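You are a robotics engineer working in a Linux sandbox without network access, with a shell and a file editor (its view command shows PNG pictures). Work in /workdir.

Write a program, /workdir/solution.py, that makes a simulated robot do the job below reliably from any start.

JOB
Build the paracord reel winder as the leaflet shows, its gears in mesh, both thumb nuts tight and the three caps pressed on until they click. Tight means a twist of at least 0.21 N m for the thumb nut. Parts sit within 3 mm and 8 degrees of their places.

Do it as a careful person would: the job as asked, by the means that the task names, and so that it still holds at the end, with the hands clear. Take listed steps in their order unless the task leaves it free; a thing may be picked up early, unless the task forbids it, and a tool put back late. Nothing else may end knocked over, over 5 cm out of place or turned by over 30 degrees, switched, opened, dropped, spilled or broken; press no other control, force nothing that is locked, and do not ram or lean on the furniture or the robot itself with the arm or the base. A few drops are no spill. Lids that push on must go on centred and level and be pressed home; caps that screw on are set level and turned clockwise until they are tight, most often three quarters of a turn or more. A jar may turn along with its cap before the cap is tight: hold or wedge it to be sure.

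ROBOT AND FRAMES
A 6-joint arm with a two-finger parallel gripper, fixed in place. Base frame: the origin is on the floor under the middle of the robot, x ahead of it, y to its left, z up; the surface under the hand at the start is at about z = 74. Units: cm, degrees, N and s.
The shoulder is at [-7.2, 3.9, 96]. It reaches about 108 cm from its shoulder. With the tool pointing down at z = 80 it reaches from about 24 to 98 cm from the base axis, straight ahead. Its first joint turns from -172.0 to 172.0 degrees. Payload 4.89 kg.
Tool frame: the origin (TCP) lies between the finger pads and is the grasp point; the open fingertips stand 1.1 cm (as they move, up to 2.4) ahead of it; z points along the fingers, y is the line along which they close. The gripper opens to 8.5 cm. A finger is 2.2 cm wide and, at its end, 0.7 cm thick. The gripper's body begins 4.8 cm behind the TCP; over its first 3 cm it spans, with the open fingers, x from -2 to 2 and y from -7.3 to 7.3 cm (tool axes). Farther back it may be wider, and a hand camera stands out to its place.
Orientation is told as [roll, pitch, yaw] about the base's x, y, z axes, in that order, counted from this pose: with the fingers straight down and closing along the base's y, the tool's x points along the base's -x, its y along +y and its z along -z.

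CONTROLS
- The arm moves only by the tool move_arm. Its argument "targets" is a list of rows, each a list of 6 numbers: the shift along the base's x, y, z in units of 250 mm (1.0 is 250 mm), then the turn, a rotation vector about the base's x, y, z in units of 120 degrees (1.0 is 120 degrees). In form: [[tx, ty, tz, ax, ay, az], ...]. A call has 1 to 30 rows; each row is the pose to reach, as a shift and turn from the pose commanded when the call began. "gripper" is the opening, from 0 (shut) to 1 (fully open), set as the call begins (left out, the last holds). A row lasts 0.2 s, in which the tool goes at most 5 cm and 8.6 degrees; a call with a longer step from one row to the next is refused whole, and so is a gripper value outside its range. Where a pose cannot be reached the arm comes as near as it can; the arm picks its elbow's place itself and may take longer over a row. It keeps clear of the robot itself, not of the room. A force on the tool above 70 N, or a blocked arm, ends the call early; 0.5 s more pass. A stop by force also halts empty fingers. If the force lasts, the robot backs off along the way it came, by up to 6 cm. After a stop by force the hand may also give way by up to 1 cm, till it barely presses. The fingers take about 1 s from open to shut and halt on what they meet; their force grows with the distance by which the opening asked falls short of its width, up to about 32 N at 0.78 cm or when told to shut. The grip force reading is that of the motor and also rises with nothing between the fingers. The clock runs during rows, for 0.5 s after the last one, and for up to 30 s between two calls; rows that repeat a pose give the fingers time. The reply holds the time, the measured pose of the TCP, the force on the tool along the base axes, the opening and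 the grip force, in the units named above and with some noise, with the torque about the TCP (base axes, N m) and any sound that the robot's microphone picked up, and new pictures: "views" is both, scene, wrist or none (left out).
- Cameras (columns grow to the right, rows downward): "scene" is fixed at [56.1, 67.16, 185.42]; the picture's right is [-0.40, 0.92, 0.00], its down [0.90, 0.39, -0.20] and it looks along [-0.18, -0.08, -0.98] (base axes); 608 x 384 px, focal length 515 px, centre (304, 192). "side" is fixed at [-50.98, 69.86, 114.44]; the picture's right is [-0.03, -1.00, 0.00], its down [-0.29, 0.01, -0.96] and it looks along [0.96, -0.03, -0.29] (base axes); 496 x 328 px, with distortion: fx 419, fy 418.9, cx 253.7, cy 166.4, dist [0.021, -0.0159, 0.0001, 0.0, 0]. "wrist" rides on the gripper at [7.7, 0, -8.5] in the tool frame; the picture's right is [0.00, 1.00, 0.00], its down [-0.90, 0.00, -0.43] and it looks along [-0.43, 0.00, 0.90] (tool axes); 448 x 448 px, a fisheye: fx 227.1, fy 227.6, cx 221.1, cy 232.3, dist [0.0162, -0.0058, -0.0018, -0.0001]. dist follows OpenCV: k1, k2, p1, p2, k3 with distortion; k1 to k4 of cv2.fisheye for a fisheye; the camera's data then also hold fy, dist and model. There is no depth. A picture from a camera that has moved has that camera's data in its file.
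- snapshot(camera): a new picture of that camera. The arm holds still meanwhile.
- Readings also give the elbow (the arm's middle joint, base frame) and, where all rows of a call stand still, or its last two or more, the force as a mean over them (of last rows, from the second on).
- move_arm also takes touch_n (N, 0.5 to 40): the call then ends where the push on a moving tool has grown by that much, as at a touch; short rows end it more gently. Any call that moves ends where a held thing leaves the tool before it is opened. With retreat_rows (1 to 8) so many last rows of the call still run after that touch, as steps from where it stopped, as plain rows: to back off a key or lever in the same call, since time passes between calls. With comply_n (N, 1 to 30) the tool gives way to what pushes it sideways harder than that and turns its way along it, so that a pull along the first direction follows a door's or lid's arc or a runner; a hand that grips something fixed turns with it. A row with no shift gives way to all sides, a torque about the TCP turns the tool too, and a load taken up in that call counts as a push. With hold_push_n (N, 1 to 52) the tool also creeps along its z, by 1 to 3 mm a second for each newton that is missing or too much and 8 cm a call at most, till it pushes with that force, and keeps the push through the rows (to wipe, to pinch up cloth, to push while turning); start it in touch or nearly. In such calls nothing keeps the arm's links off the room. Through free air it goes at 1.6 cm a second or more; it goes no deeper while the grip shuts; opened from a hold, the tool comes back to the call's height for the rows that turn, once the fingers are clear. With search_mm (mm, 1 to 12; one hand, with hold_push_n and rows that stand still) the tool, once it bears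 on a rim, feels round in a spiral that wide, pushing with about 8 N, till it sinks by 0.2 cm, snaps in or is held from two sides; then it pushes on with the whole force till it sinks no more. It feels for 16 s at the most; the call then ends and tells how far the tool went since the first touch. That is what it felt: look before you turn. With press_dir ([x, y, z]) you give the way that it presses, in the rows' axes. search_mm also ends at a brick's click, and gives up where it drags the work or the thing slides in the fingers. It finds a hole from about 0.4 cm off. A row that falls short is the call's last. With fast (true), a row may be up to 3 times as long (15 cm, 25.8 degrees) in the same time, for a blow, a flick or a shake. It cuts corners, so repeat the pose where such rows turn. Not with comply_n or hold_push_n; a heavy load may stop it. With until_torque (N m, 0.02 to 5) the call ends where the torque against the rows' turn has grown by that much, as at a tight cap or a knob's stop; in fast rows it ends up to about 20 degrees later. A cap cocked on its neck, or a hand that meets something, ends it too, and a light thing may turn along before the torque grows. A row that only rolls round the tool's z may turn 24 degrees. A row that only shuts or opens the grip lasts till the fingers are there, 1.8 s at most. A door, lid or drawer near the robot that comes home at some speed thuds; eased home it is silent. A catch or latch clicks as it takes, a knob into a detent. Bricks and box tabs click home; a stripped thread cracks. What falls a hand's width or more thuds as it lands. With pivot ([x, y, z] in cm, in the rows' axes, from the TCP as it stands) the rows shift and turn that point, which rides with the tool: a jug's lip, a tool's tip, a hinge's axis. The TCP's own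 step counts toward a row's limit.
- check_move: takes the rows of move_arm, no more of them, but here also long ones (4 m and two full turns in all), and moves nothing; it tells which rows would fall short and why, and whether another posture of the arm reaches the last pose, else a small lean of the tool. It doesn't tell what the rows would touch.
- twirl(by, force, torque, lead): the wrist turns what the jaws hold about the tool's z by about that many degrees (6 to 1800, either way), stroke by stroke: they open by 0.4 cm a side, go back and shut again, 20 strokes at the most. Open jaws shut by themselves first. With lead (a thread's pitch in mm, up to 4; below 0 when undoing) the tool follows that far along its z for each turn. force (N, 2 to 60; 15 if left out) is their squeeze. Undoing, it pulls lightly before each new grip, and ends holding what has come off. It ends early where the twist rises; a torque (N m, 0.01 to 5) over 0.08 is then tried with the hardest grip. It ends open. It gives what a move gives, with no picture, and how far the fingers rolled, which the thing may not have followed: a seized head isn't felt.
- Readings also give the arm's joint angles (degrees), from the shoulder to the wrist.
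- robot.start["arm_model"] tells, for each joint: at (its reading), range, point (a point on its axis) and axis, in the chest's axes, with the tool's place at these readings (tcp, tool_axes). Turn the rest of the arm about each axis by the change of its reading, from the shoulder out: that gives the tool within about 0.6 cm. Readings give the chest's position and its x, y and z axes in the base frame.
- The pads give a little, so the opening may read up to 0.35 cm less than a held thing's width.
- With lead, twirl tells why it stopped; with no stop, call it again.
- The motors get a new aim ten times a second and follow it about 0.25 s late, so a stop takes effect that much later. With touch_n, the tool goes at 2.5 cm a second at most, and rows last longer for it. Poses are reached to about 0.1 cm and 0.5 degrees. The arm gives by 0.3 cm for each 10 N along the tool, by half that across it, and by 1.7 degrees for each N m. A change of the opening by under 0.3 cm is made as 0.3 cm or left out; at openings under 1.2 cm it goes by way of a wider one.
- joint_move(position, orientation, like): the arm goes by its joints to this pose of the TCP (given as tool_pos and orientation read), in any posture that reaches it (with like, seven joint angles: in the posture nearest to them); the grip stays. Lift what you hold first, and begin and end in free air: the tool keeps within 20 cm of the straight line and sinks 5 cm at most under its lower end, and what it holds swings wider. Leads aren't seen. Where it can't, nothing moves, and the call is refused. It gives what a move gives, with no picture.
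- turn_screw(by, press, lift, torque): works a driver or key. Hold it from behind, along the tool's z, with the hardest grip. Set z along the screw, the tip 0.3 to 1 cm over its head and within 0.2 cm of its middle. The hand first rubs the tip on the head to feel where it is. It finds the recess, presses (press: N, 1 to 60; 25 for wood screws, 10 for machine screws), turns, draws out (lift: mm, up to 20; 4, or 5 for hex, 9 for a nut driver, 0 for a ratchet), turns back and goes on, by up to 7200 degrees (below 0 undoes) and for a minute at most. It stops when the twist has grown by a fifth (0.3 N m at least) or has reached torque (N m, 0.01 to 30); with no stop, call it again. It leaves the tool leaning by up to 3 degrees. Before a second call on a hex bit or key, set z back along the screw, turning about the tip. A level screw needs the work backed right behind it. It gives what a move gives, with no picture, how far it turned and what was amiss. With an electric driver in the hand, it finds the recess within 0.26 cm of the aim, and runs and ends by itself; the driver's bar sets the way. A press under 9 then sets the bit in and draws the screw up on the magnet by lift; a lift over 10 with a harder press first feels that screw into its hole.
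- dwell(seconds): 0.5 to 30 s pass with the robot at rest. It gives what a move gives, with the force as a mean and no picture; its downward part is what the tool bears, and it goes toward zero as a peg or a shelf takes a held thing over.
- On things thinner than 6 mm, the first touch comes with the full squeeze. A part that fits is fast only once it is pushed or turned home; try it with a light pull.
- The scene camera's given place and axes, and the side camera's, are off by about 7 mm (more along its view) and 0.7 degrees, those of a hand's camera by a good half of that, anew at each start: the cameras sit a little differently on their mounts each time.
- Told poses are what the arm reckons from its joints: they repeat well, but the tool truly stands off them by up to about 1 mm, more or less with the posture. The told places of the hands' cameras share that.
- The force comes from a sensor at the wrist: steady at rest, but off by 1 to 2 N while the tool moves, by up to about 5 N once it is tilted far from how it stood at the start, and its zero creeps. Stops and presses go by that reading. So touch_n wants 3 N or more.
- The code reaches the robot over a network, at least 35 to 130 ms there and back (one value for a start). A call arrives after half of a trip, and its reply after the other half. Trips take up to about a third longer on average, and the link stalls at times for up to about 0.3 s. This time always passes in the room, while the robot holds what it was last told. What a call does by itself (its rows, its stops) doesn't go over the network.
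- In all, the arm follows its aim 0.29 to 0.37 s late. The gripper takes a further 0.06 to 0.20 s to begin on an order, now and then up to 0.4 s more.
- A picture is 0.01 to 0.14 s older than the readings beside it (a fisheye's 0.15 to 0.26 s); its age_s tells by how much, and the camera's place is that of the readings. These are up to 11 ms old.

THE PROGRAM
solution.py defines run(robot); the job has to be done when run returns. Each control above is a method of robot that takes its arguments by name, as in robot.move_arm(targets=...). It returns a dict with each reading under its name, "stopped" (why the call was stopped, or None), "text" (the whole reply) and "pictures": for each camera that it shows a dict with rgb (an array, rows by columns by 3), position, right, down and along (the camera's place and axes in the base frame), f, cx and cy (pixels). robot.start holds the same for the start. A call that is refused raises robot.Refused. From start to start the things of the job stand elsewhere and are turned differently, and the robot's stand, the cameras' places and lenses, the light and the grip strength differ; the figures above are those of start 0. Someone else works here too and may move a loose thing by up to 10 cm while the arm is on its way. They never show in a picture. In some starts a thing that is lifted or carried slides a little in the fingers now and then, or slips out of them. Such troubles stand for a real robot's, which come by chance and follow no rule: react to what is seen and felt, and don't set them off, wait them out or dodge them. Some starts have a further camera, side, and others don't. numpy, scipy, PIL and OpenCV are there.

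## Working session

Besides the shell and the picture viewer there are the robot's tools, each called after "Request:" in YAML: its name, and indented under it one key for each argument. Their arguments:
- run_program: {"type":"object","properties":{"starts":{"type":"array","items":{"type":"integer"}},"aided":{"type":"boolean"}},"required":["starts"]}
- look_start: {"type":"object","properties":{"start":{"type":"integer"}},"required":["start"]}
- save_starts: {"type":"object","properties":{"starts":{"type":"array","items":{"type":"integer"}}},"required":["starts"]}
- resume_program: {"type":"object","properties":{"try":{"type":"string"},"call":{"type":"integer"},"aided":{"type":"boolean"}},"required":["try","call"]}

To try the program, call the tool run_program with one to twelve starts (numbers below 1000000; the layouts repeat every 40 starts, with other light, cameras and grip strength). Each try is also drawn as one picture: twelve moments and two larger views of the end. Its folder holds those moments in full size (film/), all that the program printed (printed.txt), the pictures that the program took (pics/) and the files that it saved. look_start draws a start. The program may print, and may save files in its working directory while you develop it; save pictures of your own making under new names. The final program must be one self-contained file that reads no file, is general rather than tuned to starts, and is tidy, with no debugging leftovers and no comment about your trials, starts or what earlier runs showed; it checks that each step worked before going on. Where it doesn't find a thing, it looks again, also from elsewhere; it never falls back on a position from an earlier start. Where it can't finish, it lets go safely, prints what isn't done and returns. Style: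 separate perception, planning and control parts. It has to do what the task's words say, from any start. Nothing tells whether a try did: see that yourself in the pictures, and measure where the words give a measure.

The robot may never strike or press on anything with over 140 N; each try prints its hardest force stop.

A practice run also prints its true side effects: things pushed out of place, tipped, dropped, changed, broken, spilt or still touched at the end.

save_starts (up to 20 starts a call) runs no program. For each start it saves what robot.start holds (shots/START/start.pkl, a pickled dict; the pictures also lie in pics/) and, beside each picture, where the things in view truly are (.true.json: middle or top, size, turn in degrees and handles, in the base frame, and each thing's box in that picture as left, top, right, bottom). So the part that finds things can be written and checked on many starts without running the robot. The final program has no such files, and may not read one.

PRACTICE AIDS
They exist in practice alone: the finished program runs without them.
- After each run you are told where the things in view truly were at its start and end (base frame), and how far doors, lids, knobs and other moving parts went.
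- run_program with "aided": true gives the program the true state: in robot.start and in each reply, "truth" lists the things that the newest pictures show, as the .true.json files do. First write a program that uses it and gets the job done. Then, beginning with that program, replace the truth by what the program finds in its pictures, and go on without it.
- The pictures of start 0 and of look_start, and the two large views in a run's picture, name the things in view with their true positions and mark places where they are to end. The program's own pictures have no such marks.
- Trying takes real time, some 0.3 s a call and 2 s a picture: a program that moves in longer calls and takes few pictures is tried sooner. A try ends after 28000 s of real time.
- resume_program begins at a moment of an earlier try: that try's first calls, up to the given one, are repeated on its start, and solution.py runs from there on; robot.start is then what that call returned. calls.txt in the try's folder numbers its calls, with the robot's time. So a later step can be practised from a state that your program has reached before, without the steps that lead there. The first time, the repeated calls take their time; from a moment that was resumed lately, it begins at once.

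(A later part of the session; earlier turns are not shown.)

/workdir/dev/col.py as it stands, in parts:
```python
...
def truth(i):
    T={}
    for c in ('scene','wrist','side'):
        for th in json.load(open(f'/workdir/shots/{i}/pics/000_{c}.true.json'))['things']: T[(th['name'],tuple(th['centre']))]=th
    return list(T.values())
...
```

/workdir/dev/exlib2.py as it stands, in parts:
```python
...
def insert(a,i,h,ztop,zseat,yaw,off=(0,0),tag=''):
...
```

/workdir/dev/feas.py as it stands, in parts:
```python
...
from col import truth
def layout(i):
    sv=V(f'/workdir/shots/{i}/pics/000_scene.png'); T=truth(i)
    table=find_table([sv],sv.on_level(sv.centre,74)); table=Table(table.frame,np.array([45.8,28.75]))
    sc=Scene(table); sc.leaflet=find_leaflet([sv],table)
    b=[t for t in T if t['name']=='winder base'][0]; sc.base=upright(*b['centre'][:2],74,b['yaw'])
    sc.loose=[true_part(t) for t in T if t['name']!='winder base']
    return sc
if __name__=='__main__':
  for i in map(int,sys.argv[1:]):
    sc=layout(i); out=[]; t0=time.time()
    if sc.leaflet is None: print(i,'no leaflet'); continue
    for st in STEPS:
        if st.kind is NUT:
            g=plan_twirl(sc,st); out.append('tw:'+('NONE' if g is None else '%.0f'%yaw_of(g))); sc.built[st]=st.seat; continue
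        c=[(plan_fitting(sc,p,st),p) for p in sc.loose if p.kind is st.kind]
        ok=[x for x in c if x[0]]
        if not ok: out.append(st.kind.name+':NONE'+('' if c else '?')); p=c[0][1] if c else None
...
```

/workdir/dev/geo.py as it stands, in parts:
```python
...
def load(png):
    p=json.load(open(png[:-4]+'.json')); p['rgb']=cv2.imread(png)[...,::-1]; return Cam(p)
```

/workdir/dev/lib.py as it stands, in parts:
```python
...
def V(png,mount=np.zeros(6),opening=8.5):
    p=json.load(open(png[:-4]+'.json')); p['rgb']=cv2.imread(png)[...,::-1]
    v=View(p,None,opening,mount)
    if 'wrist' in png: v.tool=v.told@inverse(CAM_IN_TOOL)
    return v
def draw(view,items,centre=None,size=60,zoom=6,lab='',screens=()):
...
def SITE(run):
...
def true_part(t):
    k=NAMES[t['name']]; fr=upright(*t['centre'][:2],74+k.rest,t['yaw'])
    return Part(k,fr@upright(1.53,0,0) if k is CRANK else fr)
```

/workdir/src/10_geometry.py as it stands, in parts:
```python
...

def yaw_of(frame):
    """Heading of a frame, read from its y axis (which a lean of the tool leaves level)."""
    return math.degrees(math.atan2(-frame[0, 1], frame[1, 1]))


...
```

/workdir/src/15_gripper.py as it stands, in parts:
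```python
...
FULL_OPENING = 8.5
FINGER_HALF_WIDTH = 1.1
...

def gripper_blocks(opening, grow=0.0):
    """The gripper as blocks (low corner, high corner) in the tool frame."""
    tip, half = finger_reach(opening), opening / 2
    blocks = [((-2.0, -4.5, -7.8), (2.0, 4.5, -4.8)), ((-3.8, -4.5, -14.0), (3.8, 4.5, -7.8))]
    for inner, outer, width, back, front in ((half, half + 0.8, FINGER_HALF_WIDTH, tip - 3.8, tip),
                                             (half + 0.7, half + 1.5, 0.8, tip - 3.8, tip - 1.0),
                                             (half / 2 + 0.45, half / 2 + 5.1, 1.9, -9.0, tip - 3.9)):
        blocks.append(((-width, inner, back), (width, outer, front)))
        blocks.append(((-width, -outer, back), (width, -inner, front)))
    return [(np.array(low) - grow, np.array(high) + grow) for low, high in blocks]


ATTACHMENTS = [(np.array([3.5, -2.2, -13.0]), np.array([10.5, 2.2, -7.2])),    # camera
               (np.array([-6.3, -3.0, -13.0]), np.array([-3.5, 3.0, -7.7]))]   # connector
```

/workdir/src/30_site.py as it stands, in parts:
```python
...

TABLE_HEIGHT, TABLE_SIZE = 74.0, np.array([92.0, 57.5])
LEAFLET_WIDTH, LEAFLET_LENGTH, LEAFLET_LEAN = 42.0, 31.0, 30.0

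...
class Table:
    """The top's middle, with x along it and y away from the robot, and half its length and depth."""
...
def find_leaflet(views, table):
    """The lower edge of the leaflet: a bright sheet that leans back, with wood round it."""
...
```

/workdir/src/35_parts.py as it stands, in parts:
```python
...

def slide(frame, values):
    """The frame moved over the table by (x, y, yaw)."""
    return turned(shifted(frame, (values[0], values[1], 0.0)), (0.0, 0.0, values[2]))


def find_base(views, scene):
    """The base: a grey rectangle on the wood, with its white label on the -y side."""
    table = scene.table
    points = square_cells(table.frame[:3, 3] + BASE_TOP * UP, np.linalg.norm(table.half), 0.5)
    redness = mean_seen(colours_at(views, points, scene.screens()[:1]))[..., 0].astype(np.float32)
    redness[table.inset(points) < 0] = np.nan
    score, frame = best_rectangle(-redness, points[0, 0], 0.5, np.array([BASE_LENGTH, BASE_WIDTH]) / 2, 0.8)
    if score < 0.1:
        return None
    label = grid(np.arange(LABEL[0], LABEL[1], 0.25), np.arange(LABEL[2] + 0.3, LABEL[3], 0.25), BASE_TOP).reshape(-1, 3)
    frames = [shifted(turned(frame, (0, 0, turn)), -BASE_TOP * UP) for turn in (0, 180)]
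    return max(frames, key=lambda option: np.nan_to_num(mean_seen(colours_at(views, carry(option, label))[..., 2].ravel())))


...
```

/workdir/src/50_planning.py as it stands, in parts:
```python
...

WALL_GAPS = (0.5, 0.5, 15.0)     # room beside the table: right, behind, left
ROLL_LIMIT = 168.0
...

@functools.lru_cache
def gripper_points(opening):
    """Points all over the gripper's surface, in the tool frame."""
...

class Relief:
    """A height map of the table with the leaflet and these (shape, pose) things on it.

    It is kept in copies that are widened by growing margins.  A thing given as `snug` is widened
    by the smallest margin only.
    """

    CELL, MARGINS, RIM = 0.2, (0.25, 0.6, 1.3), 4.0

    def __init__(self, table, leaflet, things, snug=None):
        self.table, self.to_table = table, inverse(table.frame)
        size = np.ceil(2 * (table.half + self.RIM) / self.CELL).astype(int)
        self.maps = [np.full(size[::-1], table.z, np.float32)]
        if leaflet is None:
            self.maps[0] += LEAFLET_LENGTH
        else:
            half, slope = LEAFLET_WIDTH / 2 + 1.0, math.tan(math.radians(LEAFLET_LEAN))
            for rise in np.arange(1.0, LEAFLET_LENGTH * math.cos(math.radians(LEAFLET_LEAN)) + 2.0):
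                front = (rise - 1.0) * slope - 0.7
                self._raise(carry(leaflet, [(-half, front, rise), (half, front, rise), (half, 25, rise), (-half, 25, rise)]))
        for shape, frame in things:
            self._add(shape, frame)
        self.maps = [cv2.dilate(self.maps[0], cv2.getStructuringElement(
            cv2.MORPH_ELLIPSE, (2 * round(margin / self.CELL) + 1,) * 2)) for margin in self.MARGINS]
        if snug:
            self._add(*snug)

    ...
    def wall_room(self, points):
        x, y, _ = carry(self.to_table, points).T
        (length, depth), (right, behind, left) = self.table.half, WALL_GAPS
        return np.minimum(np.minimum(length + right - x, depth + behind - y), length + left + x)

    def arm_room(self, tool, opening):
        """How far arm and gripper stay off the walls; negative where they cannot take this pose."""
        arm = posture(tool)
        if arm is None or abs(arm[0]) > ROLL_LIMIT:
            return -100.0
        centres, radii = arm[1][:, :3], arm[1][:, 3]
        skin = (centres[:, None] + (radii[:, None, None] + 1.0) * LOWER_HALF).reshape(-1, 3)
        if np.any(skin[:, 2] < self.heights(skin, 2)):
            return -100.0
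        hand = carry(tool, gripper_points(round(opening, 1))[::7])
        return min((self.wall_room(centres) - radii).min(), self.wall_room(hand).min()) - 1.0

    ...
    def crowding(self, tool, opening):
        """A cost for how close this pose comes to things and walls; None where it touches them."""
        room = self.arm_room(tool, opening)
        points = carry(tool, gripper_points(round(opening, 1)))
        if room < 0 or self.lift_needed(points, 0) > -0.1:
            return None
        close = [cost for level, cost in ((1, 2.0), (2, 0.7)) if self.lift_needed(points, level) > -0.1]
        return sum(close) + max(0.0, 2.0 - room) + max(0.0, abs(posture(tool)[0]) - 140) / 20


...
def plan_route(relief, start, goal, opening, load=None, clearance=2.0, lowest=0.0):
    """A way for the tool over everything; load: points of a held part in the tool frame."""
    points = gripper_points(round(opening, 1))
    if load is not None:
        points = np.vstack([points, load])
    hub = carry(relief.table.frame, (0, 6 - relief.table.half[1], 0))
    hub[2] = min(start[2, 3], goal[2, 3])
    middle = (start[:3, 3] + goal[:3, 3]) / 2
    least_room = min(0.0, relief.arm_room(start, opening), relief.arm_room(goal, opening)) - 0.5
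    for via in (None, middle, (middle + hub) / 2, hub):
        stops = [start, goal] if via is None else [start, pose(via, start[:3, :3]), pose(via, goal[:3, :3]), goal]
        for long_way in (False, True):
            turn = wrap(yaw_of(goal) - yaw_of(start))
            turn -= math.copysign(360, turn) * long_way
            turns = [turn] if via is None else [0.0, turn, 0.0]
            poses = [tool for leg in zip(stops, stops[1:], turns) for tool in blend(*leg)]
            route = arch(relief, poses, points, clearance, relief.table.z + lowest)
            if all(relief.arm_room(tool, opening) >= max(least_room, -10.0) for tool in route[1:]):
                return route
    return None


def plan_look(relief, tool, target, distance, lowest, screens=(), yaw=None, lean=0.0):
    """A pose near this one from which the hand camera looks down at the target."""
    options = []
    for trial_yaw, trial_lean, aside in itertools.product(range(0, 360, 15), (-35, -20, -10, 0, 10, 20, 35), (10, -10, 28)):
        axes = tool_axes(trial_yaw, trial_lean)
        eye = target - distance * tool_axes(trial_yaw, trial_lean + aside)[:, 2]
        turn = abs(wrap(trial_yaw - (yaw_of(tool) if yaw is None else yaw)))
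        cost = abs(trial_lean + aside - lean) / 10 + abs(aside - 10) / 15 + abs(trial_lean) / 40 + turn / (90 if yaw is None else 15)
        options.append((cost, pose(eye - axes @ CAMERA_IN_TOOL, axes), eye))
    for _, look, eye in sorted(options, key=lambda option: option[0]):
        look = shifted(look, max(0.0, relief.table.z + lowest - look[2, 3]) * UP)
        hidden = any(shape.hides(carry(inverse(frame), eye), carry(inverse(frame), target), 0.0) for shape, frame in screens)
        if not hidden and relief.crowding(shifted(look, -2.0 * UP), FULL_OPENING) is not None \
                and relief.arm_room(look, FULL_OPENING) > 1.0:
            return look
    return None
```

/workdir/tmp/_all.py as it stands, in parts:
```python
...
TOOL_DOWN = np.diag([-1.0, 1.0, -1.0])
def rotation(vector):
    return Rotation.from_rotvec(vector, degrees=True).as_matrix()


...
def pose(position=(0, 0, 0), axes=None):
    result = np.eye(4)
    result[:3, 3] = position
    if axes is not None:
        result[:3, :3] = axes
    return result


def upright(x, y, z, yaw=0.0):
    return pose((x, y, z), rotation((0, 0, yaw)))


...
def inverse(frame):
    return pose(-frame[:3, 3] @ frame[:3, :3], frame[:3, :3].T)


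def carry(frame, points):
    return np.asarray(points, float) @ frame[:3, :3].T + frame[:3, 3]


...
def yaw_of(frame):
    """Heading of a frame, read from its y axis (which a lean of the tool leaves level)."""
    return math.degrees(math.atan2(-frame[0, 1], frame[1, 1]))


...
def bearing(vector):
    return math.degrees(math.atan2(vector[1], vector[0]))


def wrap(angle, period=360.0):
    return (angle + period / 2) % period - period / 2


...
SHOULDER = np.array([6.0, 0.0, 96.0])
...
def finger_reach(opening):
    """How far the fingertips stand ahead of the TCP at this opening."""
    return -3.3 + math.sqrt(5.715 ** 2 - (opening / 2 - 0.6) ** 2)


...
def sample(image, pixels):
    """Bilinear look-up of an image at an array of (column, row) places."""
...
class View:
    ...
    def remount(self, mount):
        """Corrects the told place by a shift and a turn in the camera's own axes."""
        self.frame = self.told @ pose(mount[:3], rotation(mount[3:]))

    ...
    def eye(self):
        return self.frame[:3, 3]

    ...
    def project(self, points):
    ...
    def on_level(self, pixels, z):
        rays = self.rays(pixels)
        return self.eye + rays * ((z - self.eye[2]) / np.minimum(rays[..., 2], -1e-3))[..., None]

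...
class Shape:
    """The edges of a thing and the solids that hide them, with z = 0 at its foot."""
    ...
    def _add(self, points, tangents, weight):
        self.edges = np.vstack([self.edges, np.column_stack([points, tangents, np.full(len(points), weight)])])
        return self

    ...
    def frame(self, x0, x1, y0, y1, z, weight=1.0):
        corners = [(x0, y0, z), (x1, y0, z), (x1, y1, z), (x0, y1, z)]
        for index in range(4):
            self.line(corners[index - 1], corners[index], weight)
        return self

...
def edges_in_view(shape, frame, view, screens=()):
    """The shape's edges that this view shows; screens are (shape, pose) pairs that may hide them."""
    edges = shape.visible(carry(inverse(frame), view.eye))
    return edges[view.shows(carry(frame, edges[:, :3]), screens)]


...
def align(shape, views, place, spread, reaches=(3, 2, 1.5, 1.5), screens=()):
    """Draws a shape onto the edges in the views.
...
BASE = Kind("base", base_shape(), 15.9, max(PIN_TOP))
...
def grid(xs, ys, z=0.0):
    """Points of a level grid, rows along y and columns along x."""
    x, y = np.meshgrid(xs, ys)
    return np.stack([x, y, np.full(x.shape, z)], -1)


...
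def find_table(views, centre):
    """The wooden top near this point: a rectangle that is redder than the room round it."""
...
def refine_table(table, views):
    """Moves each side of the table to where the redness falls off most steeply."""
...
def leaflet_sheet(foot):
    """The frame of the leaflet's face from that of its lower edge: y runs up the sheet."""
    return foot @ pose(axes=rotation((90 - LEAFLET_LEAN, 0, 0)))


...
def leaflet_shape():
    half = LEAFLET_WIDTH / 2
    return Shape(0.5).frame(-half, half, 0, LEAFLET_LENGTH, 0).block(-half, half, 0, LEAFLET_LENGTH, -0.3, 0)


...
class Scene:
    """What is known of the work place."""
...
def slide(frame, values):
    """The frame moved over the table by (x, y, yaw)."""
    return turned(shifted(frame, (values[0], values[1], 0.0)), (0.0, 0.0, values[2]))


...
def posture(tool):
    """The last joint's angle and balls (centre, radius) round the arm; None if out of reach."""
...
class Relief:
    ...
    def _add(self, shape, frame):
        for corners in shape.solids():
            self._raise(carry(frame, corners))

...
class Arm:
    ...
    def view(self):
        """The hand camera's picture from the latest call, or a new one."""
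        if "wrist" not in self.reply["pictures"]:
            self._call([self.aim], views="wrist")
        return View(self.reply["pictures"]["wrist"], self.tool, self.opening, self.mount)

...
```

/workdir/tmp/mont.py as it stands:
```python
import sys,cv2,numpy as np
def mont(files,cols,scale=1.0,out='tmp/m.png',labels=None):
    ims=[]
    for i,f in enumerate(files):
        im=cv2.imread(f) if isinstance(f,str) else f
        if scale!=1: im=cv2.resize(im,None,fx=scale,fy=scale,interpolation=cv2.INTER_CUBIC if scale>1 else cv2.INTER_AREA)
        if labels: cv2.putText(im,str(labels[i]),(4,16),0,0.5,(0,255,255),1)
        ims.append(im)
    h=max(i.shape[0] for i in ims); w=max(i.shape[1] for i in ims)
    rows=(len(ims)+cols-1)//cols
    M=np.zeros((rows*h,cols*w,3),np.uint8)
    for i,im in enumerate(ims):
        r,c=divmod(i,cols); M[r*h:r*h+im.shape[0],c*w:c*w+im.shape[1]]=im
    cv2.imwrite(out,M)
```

```bash
cd /workdir && cat > tmp/t2.py <<'E'
import sys,time; sys.path.insert(0,'/workdir/dev')
from lib import *
from feas import layout
s=pickle.load(open('/workdir/shots/0/start.pkl','rb'))
print(s['arm_model'])
print([k for k in s])
for i in range(40):
    sc=layout(i); T=sc.table.frame
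    print(i,'yaw %.0f'%yaw_of(T),'shoulder in table',carry(inverse(T),SHOULDER)[:2].round(0),'bearing right %.0f'%bearing(carry(T,(40,0,0))-SHOULDER),end=' | ' if i%2==0 else '\n')
E
python3 tmp/t2.py; cat runs/014_start0/printed.txt | tail -12 | cut -c1-420
```

```text
{'at': [73.73, 13.37, 0.0, 79.3, 92.64, 90.0, 73.77], 'range': [[-170.0, 170.0], [-95.0, 112.0], [0.0, 0.0], [2.0, 164.0], [-66.0, 273.0], [-170.0, 170.0], [-175.0, 175.0]], 'point': [[6.0, 0.0, 0.0], [-7.25, 3.87, 0.0], [-7.25, 3.87, 0.0], [8.08, 9.63, 41.35], [19.05, 47.22, 39.52], [6.86, 50.78, 39.52], [9.66, 60.37, 29.52]], 'axis': [[0.0, 0.0, 1.0], [-0.96, 0.2801, 0.0], [0.0, 0.0, 0.0], [-0.96, 0.2801, 0.0], [0.96, -0.2801, 0.0], [-0.2801, -0.96, 0.0005], [-0.0001, -0.0005, -1.0]], 'slides': [False, False, False, False, False, False, False], 'tcp': [9.66, 60.36, 15.31], 'tool_axes': [[-1.0, 0.0006, 0.0001], [0.0006, 1.0, -0.0005], [-0.0001, -0.0005, -1.0]]}
['stopped', 'text', 'time_s', 'tool_pos', 'orientation', 'force', 'wrist_torque', 'grip_width', 'grip_force', 'joint angles', 'elbow', 'chest position', 'chest axes', 'pictures', 'arm_model']
0 yaw -45 shoulder in table [ 17. -70.] bearing right 27 | 1 yaw -45 shoulder in table [  8. -69.] bearing right 20
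2 yaw -45 shoulder in table [ 17. -70.] bearing right 27 | 3 yaw -91 shoulder in table [ 13. -70.] bearing right -22
4 yaw -45 shoulder in table [ 23. -71.] bearing right 31 | 5 yaw -45 shoulder in table [ 18. -79.] bearing right 29
6 yaw -45 shoulder in table [ 18. -77.] bearing right 29 | 7 yaw -45 shoulder in table [ 18. -82.] bearing right 31
8 yaw -90 shoulder in table [ 12. -75.] bearing right -20 | 9 yaw -45 shoulder in table [  3. -84.] bearing right 21
10 yaw -45 shoulder in table [  9. -75.] bearing right 22 | 11 yaw -45 shoulder in table [ 11. -71.] bearing right 23
12 yaw -135 shoulder in table [-16. -56.] bearing right -90 | 13 yaw -45 shoulder in table [  8. -66.] bearing right 19
14 yaw -45 shoulder in table [-21. -60.] bearing right -1 | 15 yaw -46 shoulder in table [  7. -71.] bearing right 20
16 yaw -45 shoulder in table [ 12. -71.] bearing right 23 | 17 yaw -45 shoulder in table [ 13. -75.] bearing right 25
18 yaw -90 shoulder in table [  9. -70.] bearing right -24 | 19 yaw -45 shoulder in table [ 17. -71.] bearing right 27
20 yaw -45 shoulder in table [ 13. -71.] bearing right 25 | 21 yaw -45 shoulder in table [ 12. -70.] bearing right 23
22 yaw -45 shoulder in table [  7. -75.] bearing right 22 | 23 yaw -45 shoulder in table [  8. -81.] bearing right 23
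24 yaw -45 shoulder in table [ 18. -82.] bearing right 30 | 25 yaw -45 shoulder in table [ 19. -71.] bearing right 28
26 yaw -45 shoulder in table [ 23. -69.] bearing right 31 | 27 yaw -89 shoulder in table [  3. -79.] bearing right -24
28 yaw -91 shoulder in table [ 15. -69.] bearing right -21 | 29 yaw -45 shoulder in table [ 12. -72.] bearing right 24
30 yaw -46 shoulder in table [ 17. -65.] bearing right 25 | 31 yaw -46 shoulder in table [  8. -66.] bearing right 18
32 yaw -45 shoulder in table [  8. -72.] bearing right 22 | 33 yaw -90 shoulder in table [ 19. -66.] bearing right -18
34 yaw -46 shoulder in table [  8. -81.] bearing right 23 | 35 yaw -46 shoulder in table [  3. -64.] bearing right 14
36 yaw -45 shoulder in table [  1. -72.] bearing right 17 | 37 yaw -45 shoulder in table [  8. -80.] bearing right 23
38 yaw -45 shoulder in table [  6. -81.] bearing right 23 | 39 yaw -45 shoulder in table [  7. -71.] bearing right 20
  z 6.00 756.6 [40.78, 60.97, 82.81] [0.4, -0.2, -44.8] F [-2.82, -4.11, 19.03] T [-0.1, 0.14, 0.01] w 2.35 32.0  
  z 6.00 757.9 [40.78, 60.97, 82.81] [0.4, -0.2, -44.8] F [-3.58, -4.94, 23.07] T [-0.09, 0.12, 0.03] w 2.35 31.2  
  z 5.82 759.2 [40.78, 60.95, 82.63] [0.4, -0.3, -44.8] F [-3.79, -5.09, 23.8] T [-0.12, 0.17, 0.04] w 2.35 31.7  
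   left 762.9 [40.82, 60.99, 92.88] [0.3, -0.3, -44.8] F [0.4, 0.2, -0.4] T [-0.03, 0.05, -0.01] w 3.26 0.0  
shut 774.4 [71.88, 44.01, 86.79] [-0.1, -0.8, 51.8] F [0.49, -0.06, -0.84] T [0.08, 0.05, -0.01] w 0.0 25.9  {'hardest press of base, trunk or arm so far': '52 N', 'stops so far': 5}
guide above 781.5 [49.26, 54.03, 88.2] [0.0, -0.7, 44.6] F [0.6, -0.2, -0.1] T [0.05, 0.09, 0.02] w 0.0 25.4  {'hardest press of base, trunk or arm so far': '52 N', 'stops so far': 5}
  z -0.44 784.0 [49.29, 54.04, 86.36] [0.0, -0.7, 44.6] F [0.5, -0.1, 0.3] T [0.02, 0.07, 0.02] w 0.0 25.7  {'hardest press of base, trunk or arm so far': '52 N', 'stops so far': 5}
  z -0.65 785.3 [49.28, 54.05, 86.15] [0.0, -0.7, 44.6] F [-0.2, 0.36, 0.29] T [-0.06, 0.01, 0.01] w 0.0 25.5  {'hardest press of base, trunk or arm so far': '52 N', 'stops so far': 5}
  z -0.87 786.5 [49.28, 54.06, 85.93] [0.0, -0.7, 44.6] F [0.31, 0.77, 0.22] T [-0.16, 0.02, 0.0] w 0.0 26.1  {'hardest press of base, trunk or arm so far': '52 N', 'stops so far': 5}
  z -1.06 787.9 [49.28, 54.07, 85.74] [0.0, -0.7, 44.6] F [0.12, 0.5, -0.01] T [-0.11, 0.06, 0.0] w 0.0 26.1  {'hardest press of base, trunk or arm so far': '52 N', 'stops so far': 5}
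  z -1.22 789.2 [49.28, 54.03, 85.58] [0.0, -0.7, 44.6] F [0.44, 0.29, 0.07] T [-0.06, 0.03, 0.01] w 0.0 25.9  {'hardest press of base, trunk or arm so far': '52 N', 'stops so far': 5}
   left 792.0 [49.2, 54.02, 94.06] [0.0, -0.7, 44.6] F [0.6, 1.1, -1.3] T [-0.15, 0.08, -0.01] w 2.01 0.1  {'hardest press of base, trunk or arm so far': '52 N', 'stops so far': 5}
```

```bash
cd /workdir && cat > tmp/t2.py <<'E'
import sys,time; sys.path.insert(0,'/workdir/dev')
from lib import *
m0=np.array([0.226,0.477,0.43,-0.081,0.108,-0.068])
def links(opening):
    tip,half=finger_reach(opening),opening/2
    q=0.70-math.asin((half-0.6)/5.715)
    drv=(3.06+3.17*math.cos(q-0.119),-8.35+3.17*math.sin(q-0.119))
    return [((half+0.38,tip-.38),(half+0.38,tip-3.4),0.38,1.1),((half+1.0,tip-1.6),(half+1.0,tip-3.8),.4,.8),((half+1.0,tip-3.8),(half+2.55,tip-5.1),.5,1.35),
            ((half+0.75,tip-4.45),(1.32,-7.75),.6,1.95),((half+2.55,tip-5.1),drv,.55,.9),(drv,(3.06,-8.35),.55,.9)]
def drawg(v,tool,opening,im,off=(0,0),zoom=2):
    for (a,b,t,w),col in zip(links(opening),[(0,255,0),(255,255,0),(0,255,255),(255,0,255),(0,0,255),(255,128,0)]):
        a,b=np.array(a),np.array(b); d=(b-a)/np.linalg.norm(b-a); n=d[::-1]*(1,-1)
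        C=[a-t*d+t*n,b+t*d+t*n,b+t*d-t*n,a-t*d-t*n]
        for sy in (-1,1):
            for x in (w,-w):
                pts=np.vstack([np.linspace(C[i-1],C[i],8) for i in range(4)])
                px=(v.project(carry(tool,np.c_[np.full(len(pts),x),sy*pts[:,0],pts[:,1]]))-off)*zoom+(zoom-1)/2
                if x>0 or v.tool is None: cv2.polylines(im,[px.astype(np.int32)],True,col,1)
ims=[]
for f,o in (('runs/004_start0/pics/017_wrist.png',8.5),('runs/014_start0/pics/392_wrist.png',0.0),(sorted(glob.glob('runs/009_start0/pics/*wrist.png'))[0],None),(sorted(glob.glob('runs/009_start0/pics/*wrist.png'))[1],1.8)):
    v=V(f,m0); im=cv2.resize((255*(v.rgb[...,::-1]/255.)**0.45).astype(np.uint8),None,fx=2,fy=2,interpolation=cv2.INTER_CUBIC)
    drawg(v,v.tool,8.5 if o is None else o,im); ims.append(im[400:]); print(f)
mont(ims,2,1,'/workdir/tmp/m.png')
E
python3 tmp/t2.py
```

```text
runs/004_start0/pics/017_wrist.png
runs/014_start0/pics/392_wrist.png
runs/009_start0/pics/000_wrist.png
runs/009_start0/pics/018_wrist.png
```

View /workdir/tmp/m.png

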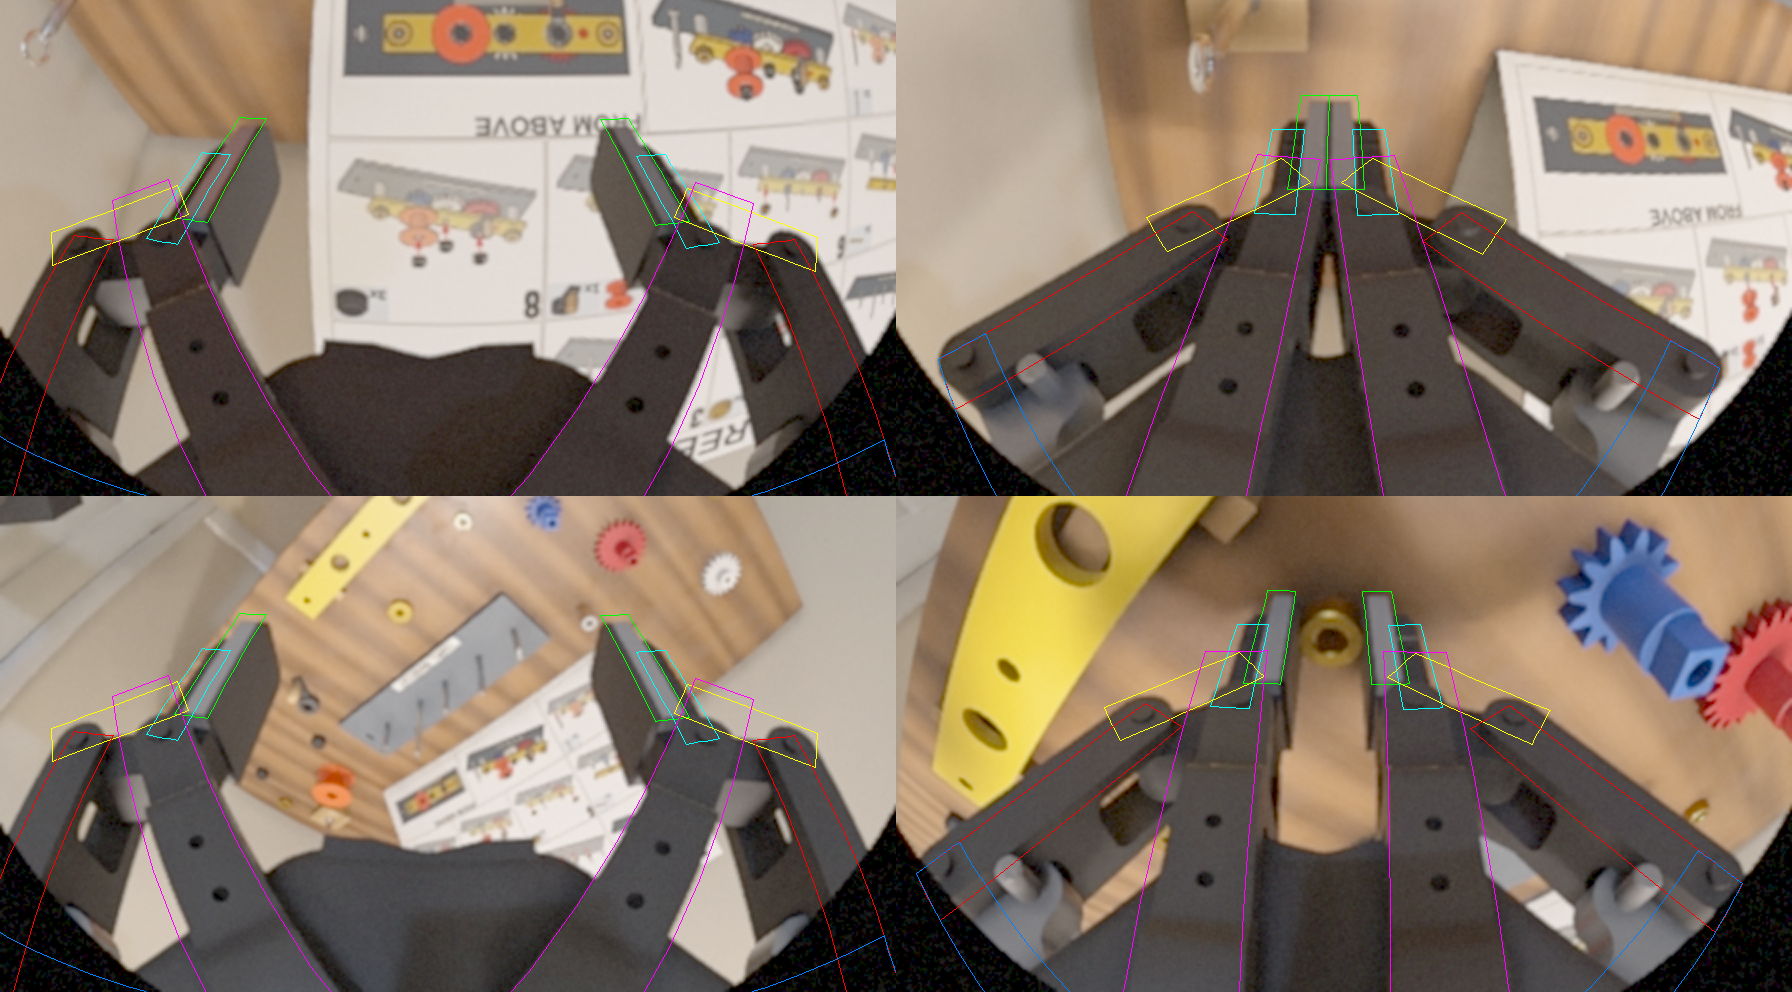

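```bash
cd /workdir && cat > tmp/t2.py <<'E'
import sys,time; sys.path.insert(0,'/workdir/dev')
from lib import *
ims=[]
for s in (2,3,12,19,24,30):
    table,L,B,W,T=SITE(f'015_start{s}')
    print(s,table.half)
    pts=carry(table.frame,grid(table.half[0]+np.arange(-15,15,.1),np.arange(-130,-40,.15),-74))
    for k in (2,):
        v=W[k]; im=sample(v.rgb,v.project(pts))[...,::-1].copy(); im=(255*(im/255.)**.7).astype(np.uint8)
        for x in (150,170,190): im[::12,x]=(0,0,255); im[1::12,x]=(0,0,255)
        ims.append(im)
mont(ims,6,1,'/workdir/tmp/m.png')
E
python3 tmp/t2.py
```

```text
2 [45.75  28.625]
3 [45.875 28.75 ]
12 [45.75 28.75]
19 [45.875 28.75 ]
24 [45.875 28.75 ]
30 [45.75 28.75]
```

View /workdir/tmp/m.png

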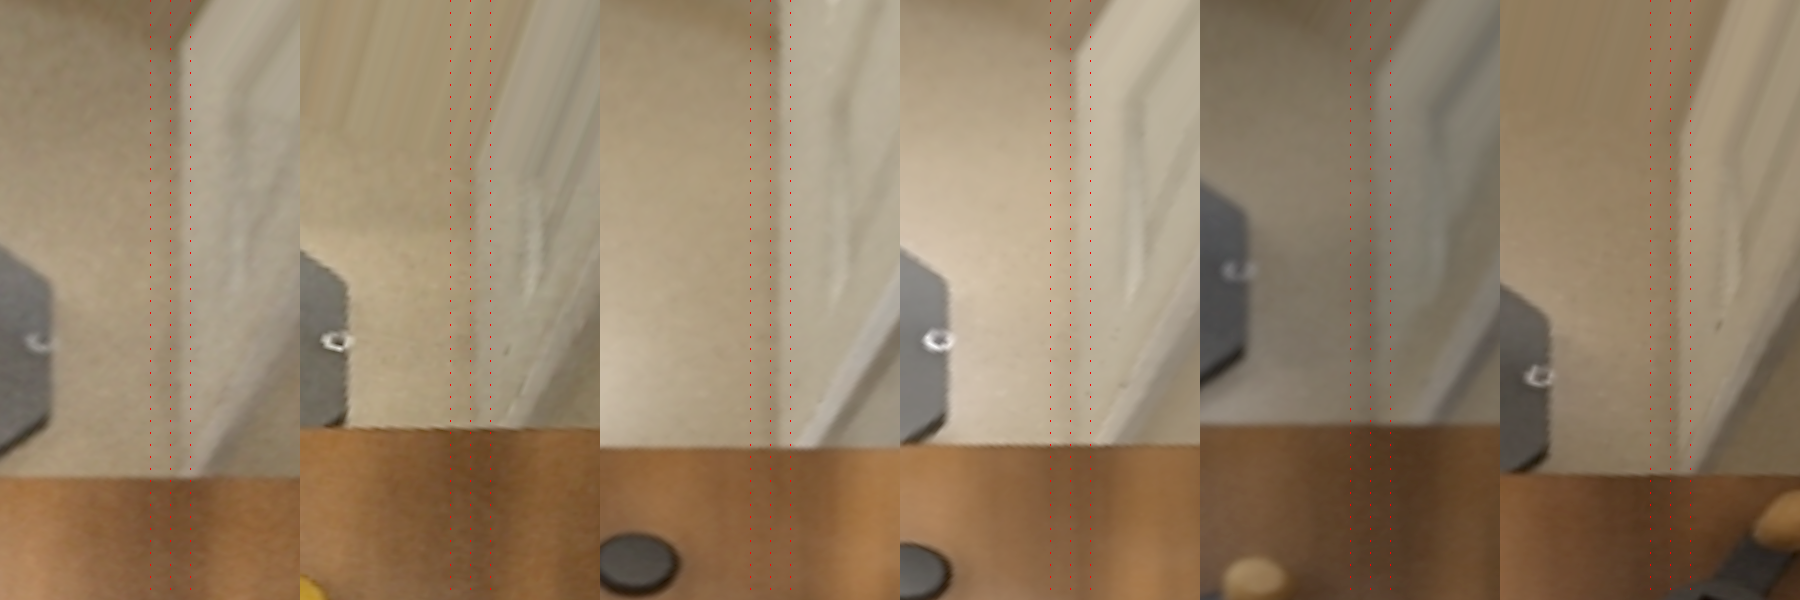

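```bash
cd /workdir && cat > tmp/t2.py <<'E'
import sys,time; sys.path.insert(0,'/workdir/dev')
from lib import *
m0=np.array([0.226,0.477,0.43,-0.081,0.108,-0.068])
W=[V(f,m0) for f in sorted(glob.glob('/workdir/runs/004_start0/pics/*wrist.png'))]
sv=V('/workdir/shots/0/pics/000_scene.png'); t0=find_table([sv],sv.on_level(sv.centre,74)); t=refine_table(t0,W)
print(len(W),t0.frame[:2,3],t0.half,t.frame[:2,3],t.half,yaw_of(t.frame))
tool=pose([71.88,44.01,86.79],Rotation.from_euler('xyz',[-.1,-.8,51.8],degrees=True).as_matrix()@TOOL_DOWN)
b=posture(tool)[1]; x=carry(inverse(t.frame),b[:,:3]); i=(x[:,0]+b[:,3]).argmax(); print('ball',i,x[i],'beyond edge',(x[:,0]+b[:,3]).max()-t.half[0])
for s in (2,3,12,19,24,30):
    table,L,B,W,T=SITE(f'015_start{s}')
    def place(v,_): return leaflet_sheet(slide(L,v))@pose(axes=rotation((v[3],0,0)))
    v,sup=align(leaflet_shape(),W[:10],place,(1,1,3,1),reaches=(8,6,4,3,2,1.5))
    L2=slide(L,v); print(s,v,round(sup,2),carry(inverse(table.frame),L2[:3,3]),wrap(yaw_of(L2)-yaw_of(table.frame)))
    if s==2: mont([draw(w,[(leaflet_shape(),place(v,0))],size=224,zoom=1.3) for w in (W[0],W[3],W[8])],3,1,'/workdir/tmp/m.png')
E
python3 tmp/t2.py
```

```text
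23 [43.775 61.473] [45.75 28.75] [43.601 62.181] [45.625 28.625] -45.15982472889206
ball 10 [43.451 -7.869 36.856] beyond edge 2.3264472854260987
2 [-0.585  0.626 -0.374  2.019] 0.71 [0.065 7.784 0.   ] 0.12595167725851297
3 [ 0.647  1.381 -2.798  2.658] 0.63 [-6.231  4.943  0.   ] -3.297655558043573
12 [ 0.646  1.027 -0.709  1.977] 0.74 [2.067 7.856 0.   ] -0.7094048276345575
19 [ 0.406  0.828 -0.501  1.915] 0.61 [0.013 7.875 0.   ] -0.0013849946679442837
24 [0.287 0.497 1.145 1.771] 0.63 [-9.903  7.213  0.   ] -2.8552781016974507
30 [ 0.286 -0.195  0.787  2.154] 0.66 [-5.082  8.25   0.   ] 0.2872642335173623
```

View /workdir/tmp/m.png

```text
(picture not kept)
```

```bash
cd /workdir && python3 - <<'E'
p='/workdir/src/15_gripper.py'; s=open(p).read()
a=s.index('ATTACHMENTS =')
s=s[:a]+'''def box_skin(low, high, spacing):
    """Points all over the surface of a box."""
    ticks = [np.linspace(a, b, 2 + int((b - a) / spacing)) for a, b in zip(low, high)]
    block = np.stack(np.meshgrid(*ticks), -1).reshape(-1, 3)
    return block[np.any((block == low) | (block == high), 1)]


@functools.cache
def gripper_points(opening):
    """Points all over the hand, with its camera and connector, in the tool frame."""
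    tip, half = finger_reach(opening), opening / 2
    swing = 0.58 - math.asin((half - 0.6) / 5.715)
    knuckle, heel = (3.06 + 3.17 * math.cos(swing), -8.35 + 3.17 * math.sin(swing)), (half + 2.55, tip - 5.1)
    finger = [box_skin((-FINGER_HALF_WIDTH, half, tip - 3.8), (FINGER_HALF_WIDTH, half + 0.75, tip), 0.4),
              box_skin((-0.8, half + 0.75, tip - 4.0), (0.8, half + 1.45, tip - 1.1), 0.5)]
    for start, end, width in (((half + 1.0, tip - 4.2), heel, 1.1), (heel, knuckle, 1.4), (knuckle, (3.06, -8.35), 1.0),
                              ((half + 0.75, tip - 4.45), (1.32, -7.75), 1.95)):
        way = np.subtract(end, start)
        bar = box_skin((-width, -0.55, -0.55), (width, np.linalg.norm(way) + 0.55, 0.55), 0.7)
        finger.append(carry(pose((0, *start), rotation((bearing(way), 0, 0))), bar))
    finger = np.vstack(finger)
    boxes = (((-2.0, -4.0, -7.8), (2.0, 4.0, -4.8)), ((-3.8, -4.2, -14.0), (3.8, 4.2, -7.8)),
             ((3.5, -2.2, -13.0), (10.5, 2.2, -7.2)), ((-6.3, -3.0, -13.0), (-3.5, 3.0, -7.7)))
    return np.vstack([finger, finger * (1, -1, 1)] + [box_skin(low, high, 0.85) for low, high in boxes])
'''
s=s.replace('''def gripper_blocks(opening, grow=0.0):
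    """The gripper as blocks (low corner, high corner) in the tool frame."""''','''def gripper_blocks(opening):
    """What the gripper hides from its camera, as blocks (low corner, high corner) in the tool frame."""''')
s=s.replace("return [(np.array(low) - grow, np.array(high) + grow) for low, high in blocks]","return [(np.array(low), np.array(high)) for low, high in blocks]")
open(p,'w').write(s)

p='/workdir/src/50_planning.py'; s=open(p).read()
a=s.index('@functools.lru_cache\ndef gripper_points'); b=s.index('class Relief')
s=s[:a]+s[b:]
s=s.replace("WALL_GAPS = (0.5, 0.5, 15.0)     # room","WALL_GAPS = (1.5, 0.0, 15.0)     # room")
s=s.replace("self.wall_room(hand).min()) - 1.0","self.wall_room(hand).min())")
a=s.index("            half, slope = LEAFLET_WIDTH"); b=s.index("        for shape, frame in things:")
s=s[:a]+'''            cells = grid(*(np.arange(count) * self.CELL - half - self.RIM for count, half in zip(size, table.half)))
            x, y, _ = np.moveaxis(carry(inverse(leaflet) @ table.frame, cells), -1, 0)
            lean = math.radians(LEAFLET_LEAN)
            rise = np.clip((y + 0.25) / math.tan(lean), 0.0, LEAFLET_LENGTH * math.cos(lean))
            self.maps[0] += rise * (np.abs(x) < LEAFLET_WIDTH / 2 + 0.4)
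'''+s[b:]
s=s.replace("return sum(close) + max(0.0, 2.0 - room) +","return sum(close) + 0.8 * max(0.0, 3.0 - room) +")
s=s.replace("and relief.arm_room(look, FULL_OPENING) > 1.0:","and relief.arm_room(look, FULL_OPENING) > 3.0:")
s=s.replace("least_room = min(0.0, relief.arm_room(start, opening), relief.arm_room(goal, opening)) - 0.5","least_room = min(2.0, relief.arm_room(start, opening), relief.arm_room(goal, opening)) - 0.3")
open(p,'w').write(s)

p='/workdir/src/30_site.py'; s=open(p).read()
s=s.replace("42.0, 31.0, 30.0","42.0, 31.0, 28.0")
s+='''

def refine_leaflet(foot, views):
    values, _ = align(leaflet_shape(), views, lambda values, _: leaflet_sheet(slide(foot, values)), (1, 1, 3),
                      reaches=(8, 6, 4, 3, 2, 1.5))
    return slide(foot, values)
'''
open(p,'w').write(s)
p='/workdir/src/35_parts.py'; s=open(p).read()
a=s.index('def slide'); b=s.index('def find_base'); sl=s[a:b]; s=s[:a]+s[b:]; open(p,'w').write(s)
p='/workdir/src/10_geometry.py'; s=open(p).read(); s=s.replace('def yaw_of',sl+'def yaw_of'); open(p,'w').write(s)
E
cat > tmp/t2.py <<'E'
import sys,time; sys.path.insert(0,'/workdir/dev')
from lib import *
from feas import layout
for s in (2,3,12,19,24,30):
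    table,L,B,W,T=SITE(f'015_start{s}')
    L2=refine_leaflet(L,W[:10]); sc=layout(s)
    sv=V(f'/workdir/shots/{s}/pics/000_scene.png')
    # scene camera corrected on the true parts
    print(s,carry(inverse(L2),sc.leaflet[:3,3])[:2],carry(inverse(table.frame),sc.table.frame[:3,3])[:2], wrap(yaw_of(table.frame),45))
    for w in (41.6,42,42.4):
      for l in (29.7,30.3,31):
        sh=Shape(0.5).frame(-w/2,w/2,0,l,0)
        print('%.2f'%align(sh,W[:10],lambda v,_:leaflet_sheet(slide(L2,v)),(1,1,3))[1],end=' ')
    print()
print(gripper_points(2.8).shape)
E
python3 tmp/t2.py
```

```text
2 [ 0.19  -1.033] [ 0.125 -1.25 ] -0.15982472889206178
0.64 0.62 0.62 0.72 0.69 0.71 0.76 0.73 0.75 
3 [0.581 0.861] [0.875 1.25 ] -0.13929891556826135
0.67 0.69 0.64 0.68 0.69 0.65 0.69 0.71 0.67 
12 [-0.874 -0.843] [-0.5    0.125] 0.020525813323786224
0.66 0.67 0.64 0.75 0.76 0.73 0.70 0.71 0.68 
19 [0.125 0.126] [0. 0.] -0.15982472889206178
0.56 0.58 0.54 0.65 0.66 0.63 0.66 0.66 0.65 
24 [-0.96   1.473] [-0.5  1. ] -0.15982472889206178
0.61 0.63 0.58 0.66 0.68 0.63 0.67 0.68 0.63 
30 [ 0.708 -1.077] [ 1.375 -0.875] -0.15982472889206178
0.67 0.63 0.65 0.69 0.66 0.68 0.68 0.65 0.66 
(2806, 3)
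```

```bash
cd /workdir && python3 - <<'E'
p='/workdir/src/30_site.py'; s=open(p).read()
s=s.replace("42.0, 31.0, 28.0","42.3, 30.2, 28.0").replace("np.array([92.0, 57.5])","np.array([91.6, 57.5])")
open(p,'w').write(s)
p='/workdir/dev/feas.py'; s=open(p).read()
a=s.index('def layout'); b=s.index("if __name__")
s=s[:a]+'''def layout(i):
    T=truth(i); f=f'/workdir/tmp/lay{i}.pkl'
    b=[t for t in T if t['name']=='winder base'][0]; B=upright(*b['centre'][:2],74,b['yaw']); loose=[true_part(t) for t in T if t['name']!='winder base']
    if not os.path.exists(f):
        sv=V(f'/workdir/shots/{i}/pics/000_scene.png'); all_=Shape()
        for sh,fr in [(BASE.shape,B)]+[(p.kind.shape,p.frame) for p in loose]:
            e=edges_in_view(sh,fr,sv); all_._add(carry(fr,e[:,:3]),e[:,3:6]@fr[:3,:3].T,1.0)
        def place(v,view): view.remount(v); return np.eye(4)
        v,sup=align(all_,[sv],place,(1,1,1,1,1,1),reaches=(14,12,9,7,5,4,3,2,1.5)); sv.remount(v)
        table=find_table([sv],sv.on_level(sv.centre,74))
        L=refine_leaflet(find_leaflet([sv],table),[sv]); print(i,round(sup,2),table.half,carry(inverse(table.frame),L[:3,3])[:2])
        pickle.dump((table.frame,L),open(f,'wb'))
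    fr,L=pickle.load(open(f,'rb'))
    sc=Scene(Table(fr,np.array([45.8,28.75]))); sc.leaflet=L; sc.base=B; sc.loose=loose
    return sc
'''+s[b:]
open(p,'w').write(s)
E
cat > tmp/t2.py <<'E'
import sys,time; sys.path.insert(0,'/workdir/dev')
from lib import *
from feas import layout
for i in map(int,sys.argv[1:]): layout(i)
E
export OMP_NUM_THREADS=1; python3 tmp/t2.py $(seq 0 19) > tmp/o1 & python3 tmp/t2.py $(seq 20 39) > tmp/o2; wait; paste tmp/o1 tmp/o2
```

```text
0 0.91 [45.8   28.875] [2.747 7.487]	20 0.93 [45.925 28.75 ] [0.523 6.432]
1 0.93 [46.175 28.75 ] [-0.358  7.774]	21 0.92 [45.925 29.   ] [-1.047  7.829]
2 0.92 [45.8 28.5] [0.    7.772]	22 0.92 [45.925 29.   ] [-1.364  7.088]
3 0.9 [46.175 29.   ] [-6.553  4.693]	23 0.91 [45.925 29.   ] [-1.976  8.224]
4 0.93 [46.05  29.125] [1.822 7.647]	24 0.91 [45.925 28.875] [-9.962  7.464]
5 0.92 [45.925 29.   ] [-0.614  7.781]	25 0.92 [45.925 28.875] [-0.032  7.976]
6 0.9 [45.925 28.875] [-2.784  6.677]	26 0.86 [45.675 29.125] [0.283 7.894]
7 0.93 [45.925 28.875] [0.358 8.447]	27 0.91 [45.925 29.   ] [-0.34   6.916]
8 0.92 [45.8  28.75] [-0.498  6.922]	28 0.91 [45.925 28.875] [2.608 7.253]
9 0.94 [45.925 28.875] [0.043 8.105]	29 0.91 [45.8 29. ] [-0.3    7.905]
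10 0.9 [45.8   28.875] [-0.088  7.901]	30 0.9 [46.175 28.75 ] [-5.33   7.836]
11 0.89 [45.925 28.25 ] [0.497 8.092]	31 0.91 [46.175 28.875] [-0.097  7.925]
12 0.76 [46.05 29.  ] [2.364 8.132]	32 0.93 [45.8   28.875] [0.227 8.05 ]
13 0.91 [45.925 28.5  ] [0.723 7.198]	33 0.93 [45.925 28.875] [0.147 7.459]
14 0.9 [45.925 28.875] [-2.818  7.817]	34 0.93 [45.8 29. ] [-1.545  7.284]
15 0.92 [46.05 29.  ] [-0.777  8.097]	35 0.92 [46.05 29.  ] [0.313 8.103]
16 0.92 [46.05 29.  ] [1.481 7.973]	36 0.92 [45.925 28.75 ] [1.604 6.728]
17 0.9 [45.925 28.625] [1.51  7.151]	37 0.92 [45.925 28.625] [1.527 7.943]
18 0.94 [45.925 29.   ] [1.9   8.216]	38 0.88 [45.8   28.875] [1.575 6.626]
19 0.89 [45.8   28.625] [0.43  8.002]	39 0.91 [45.925 28.875] [0.044 8.268]
```

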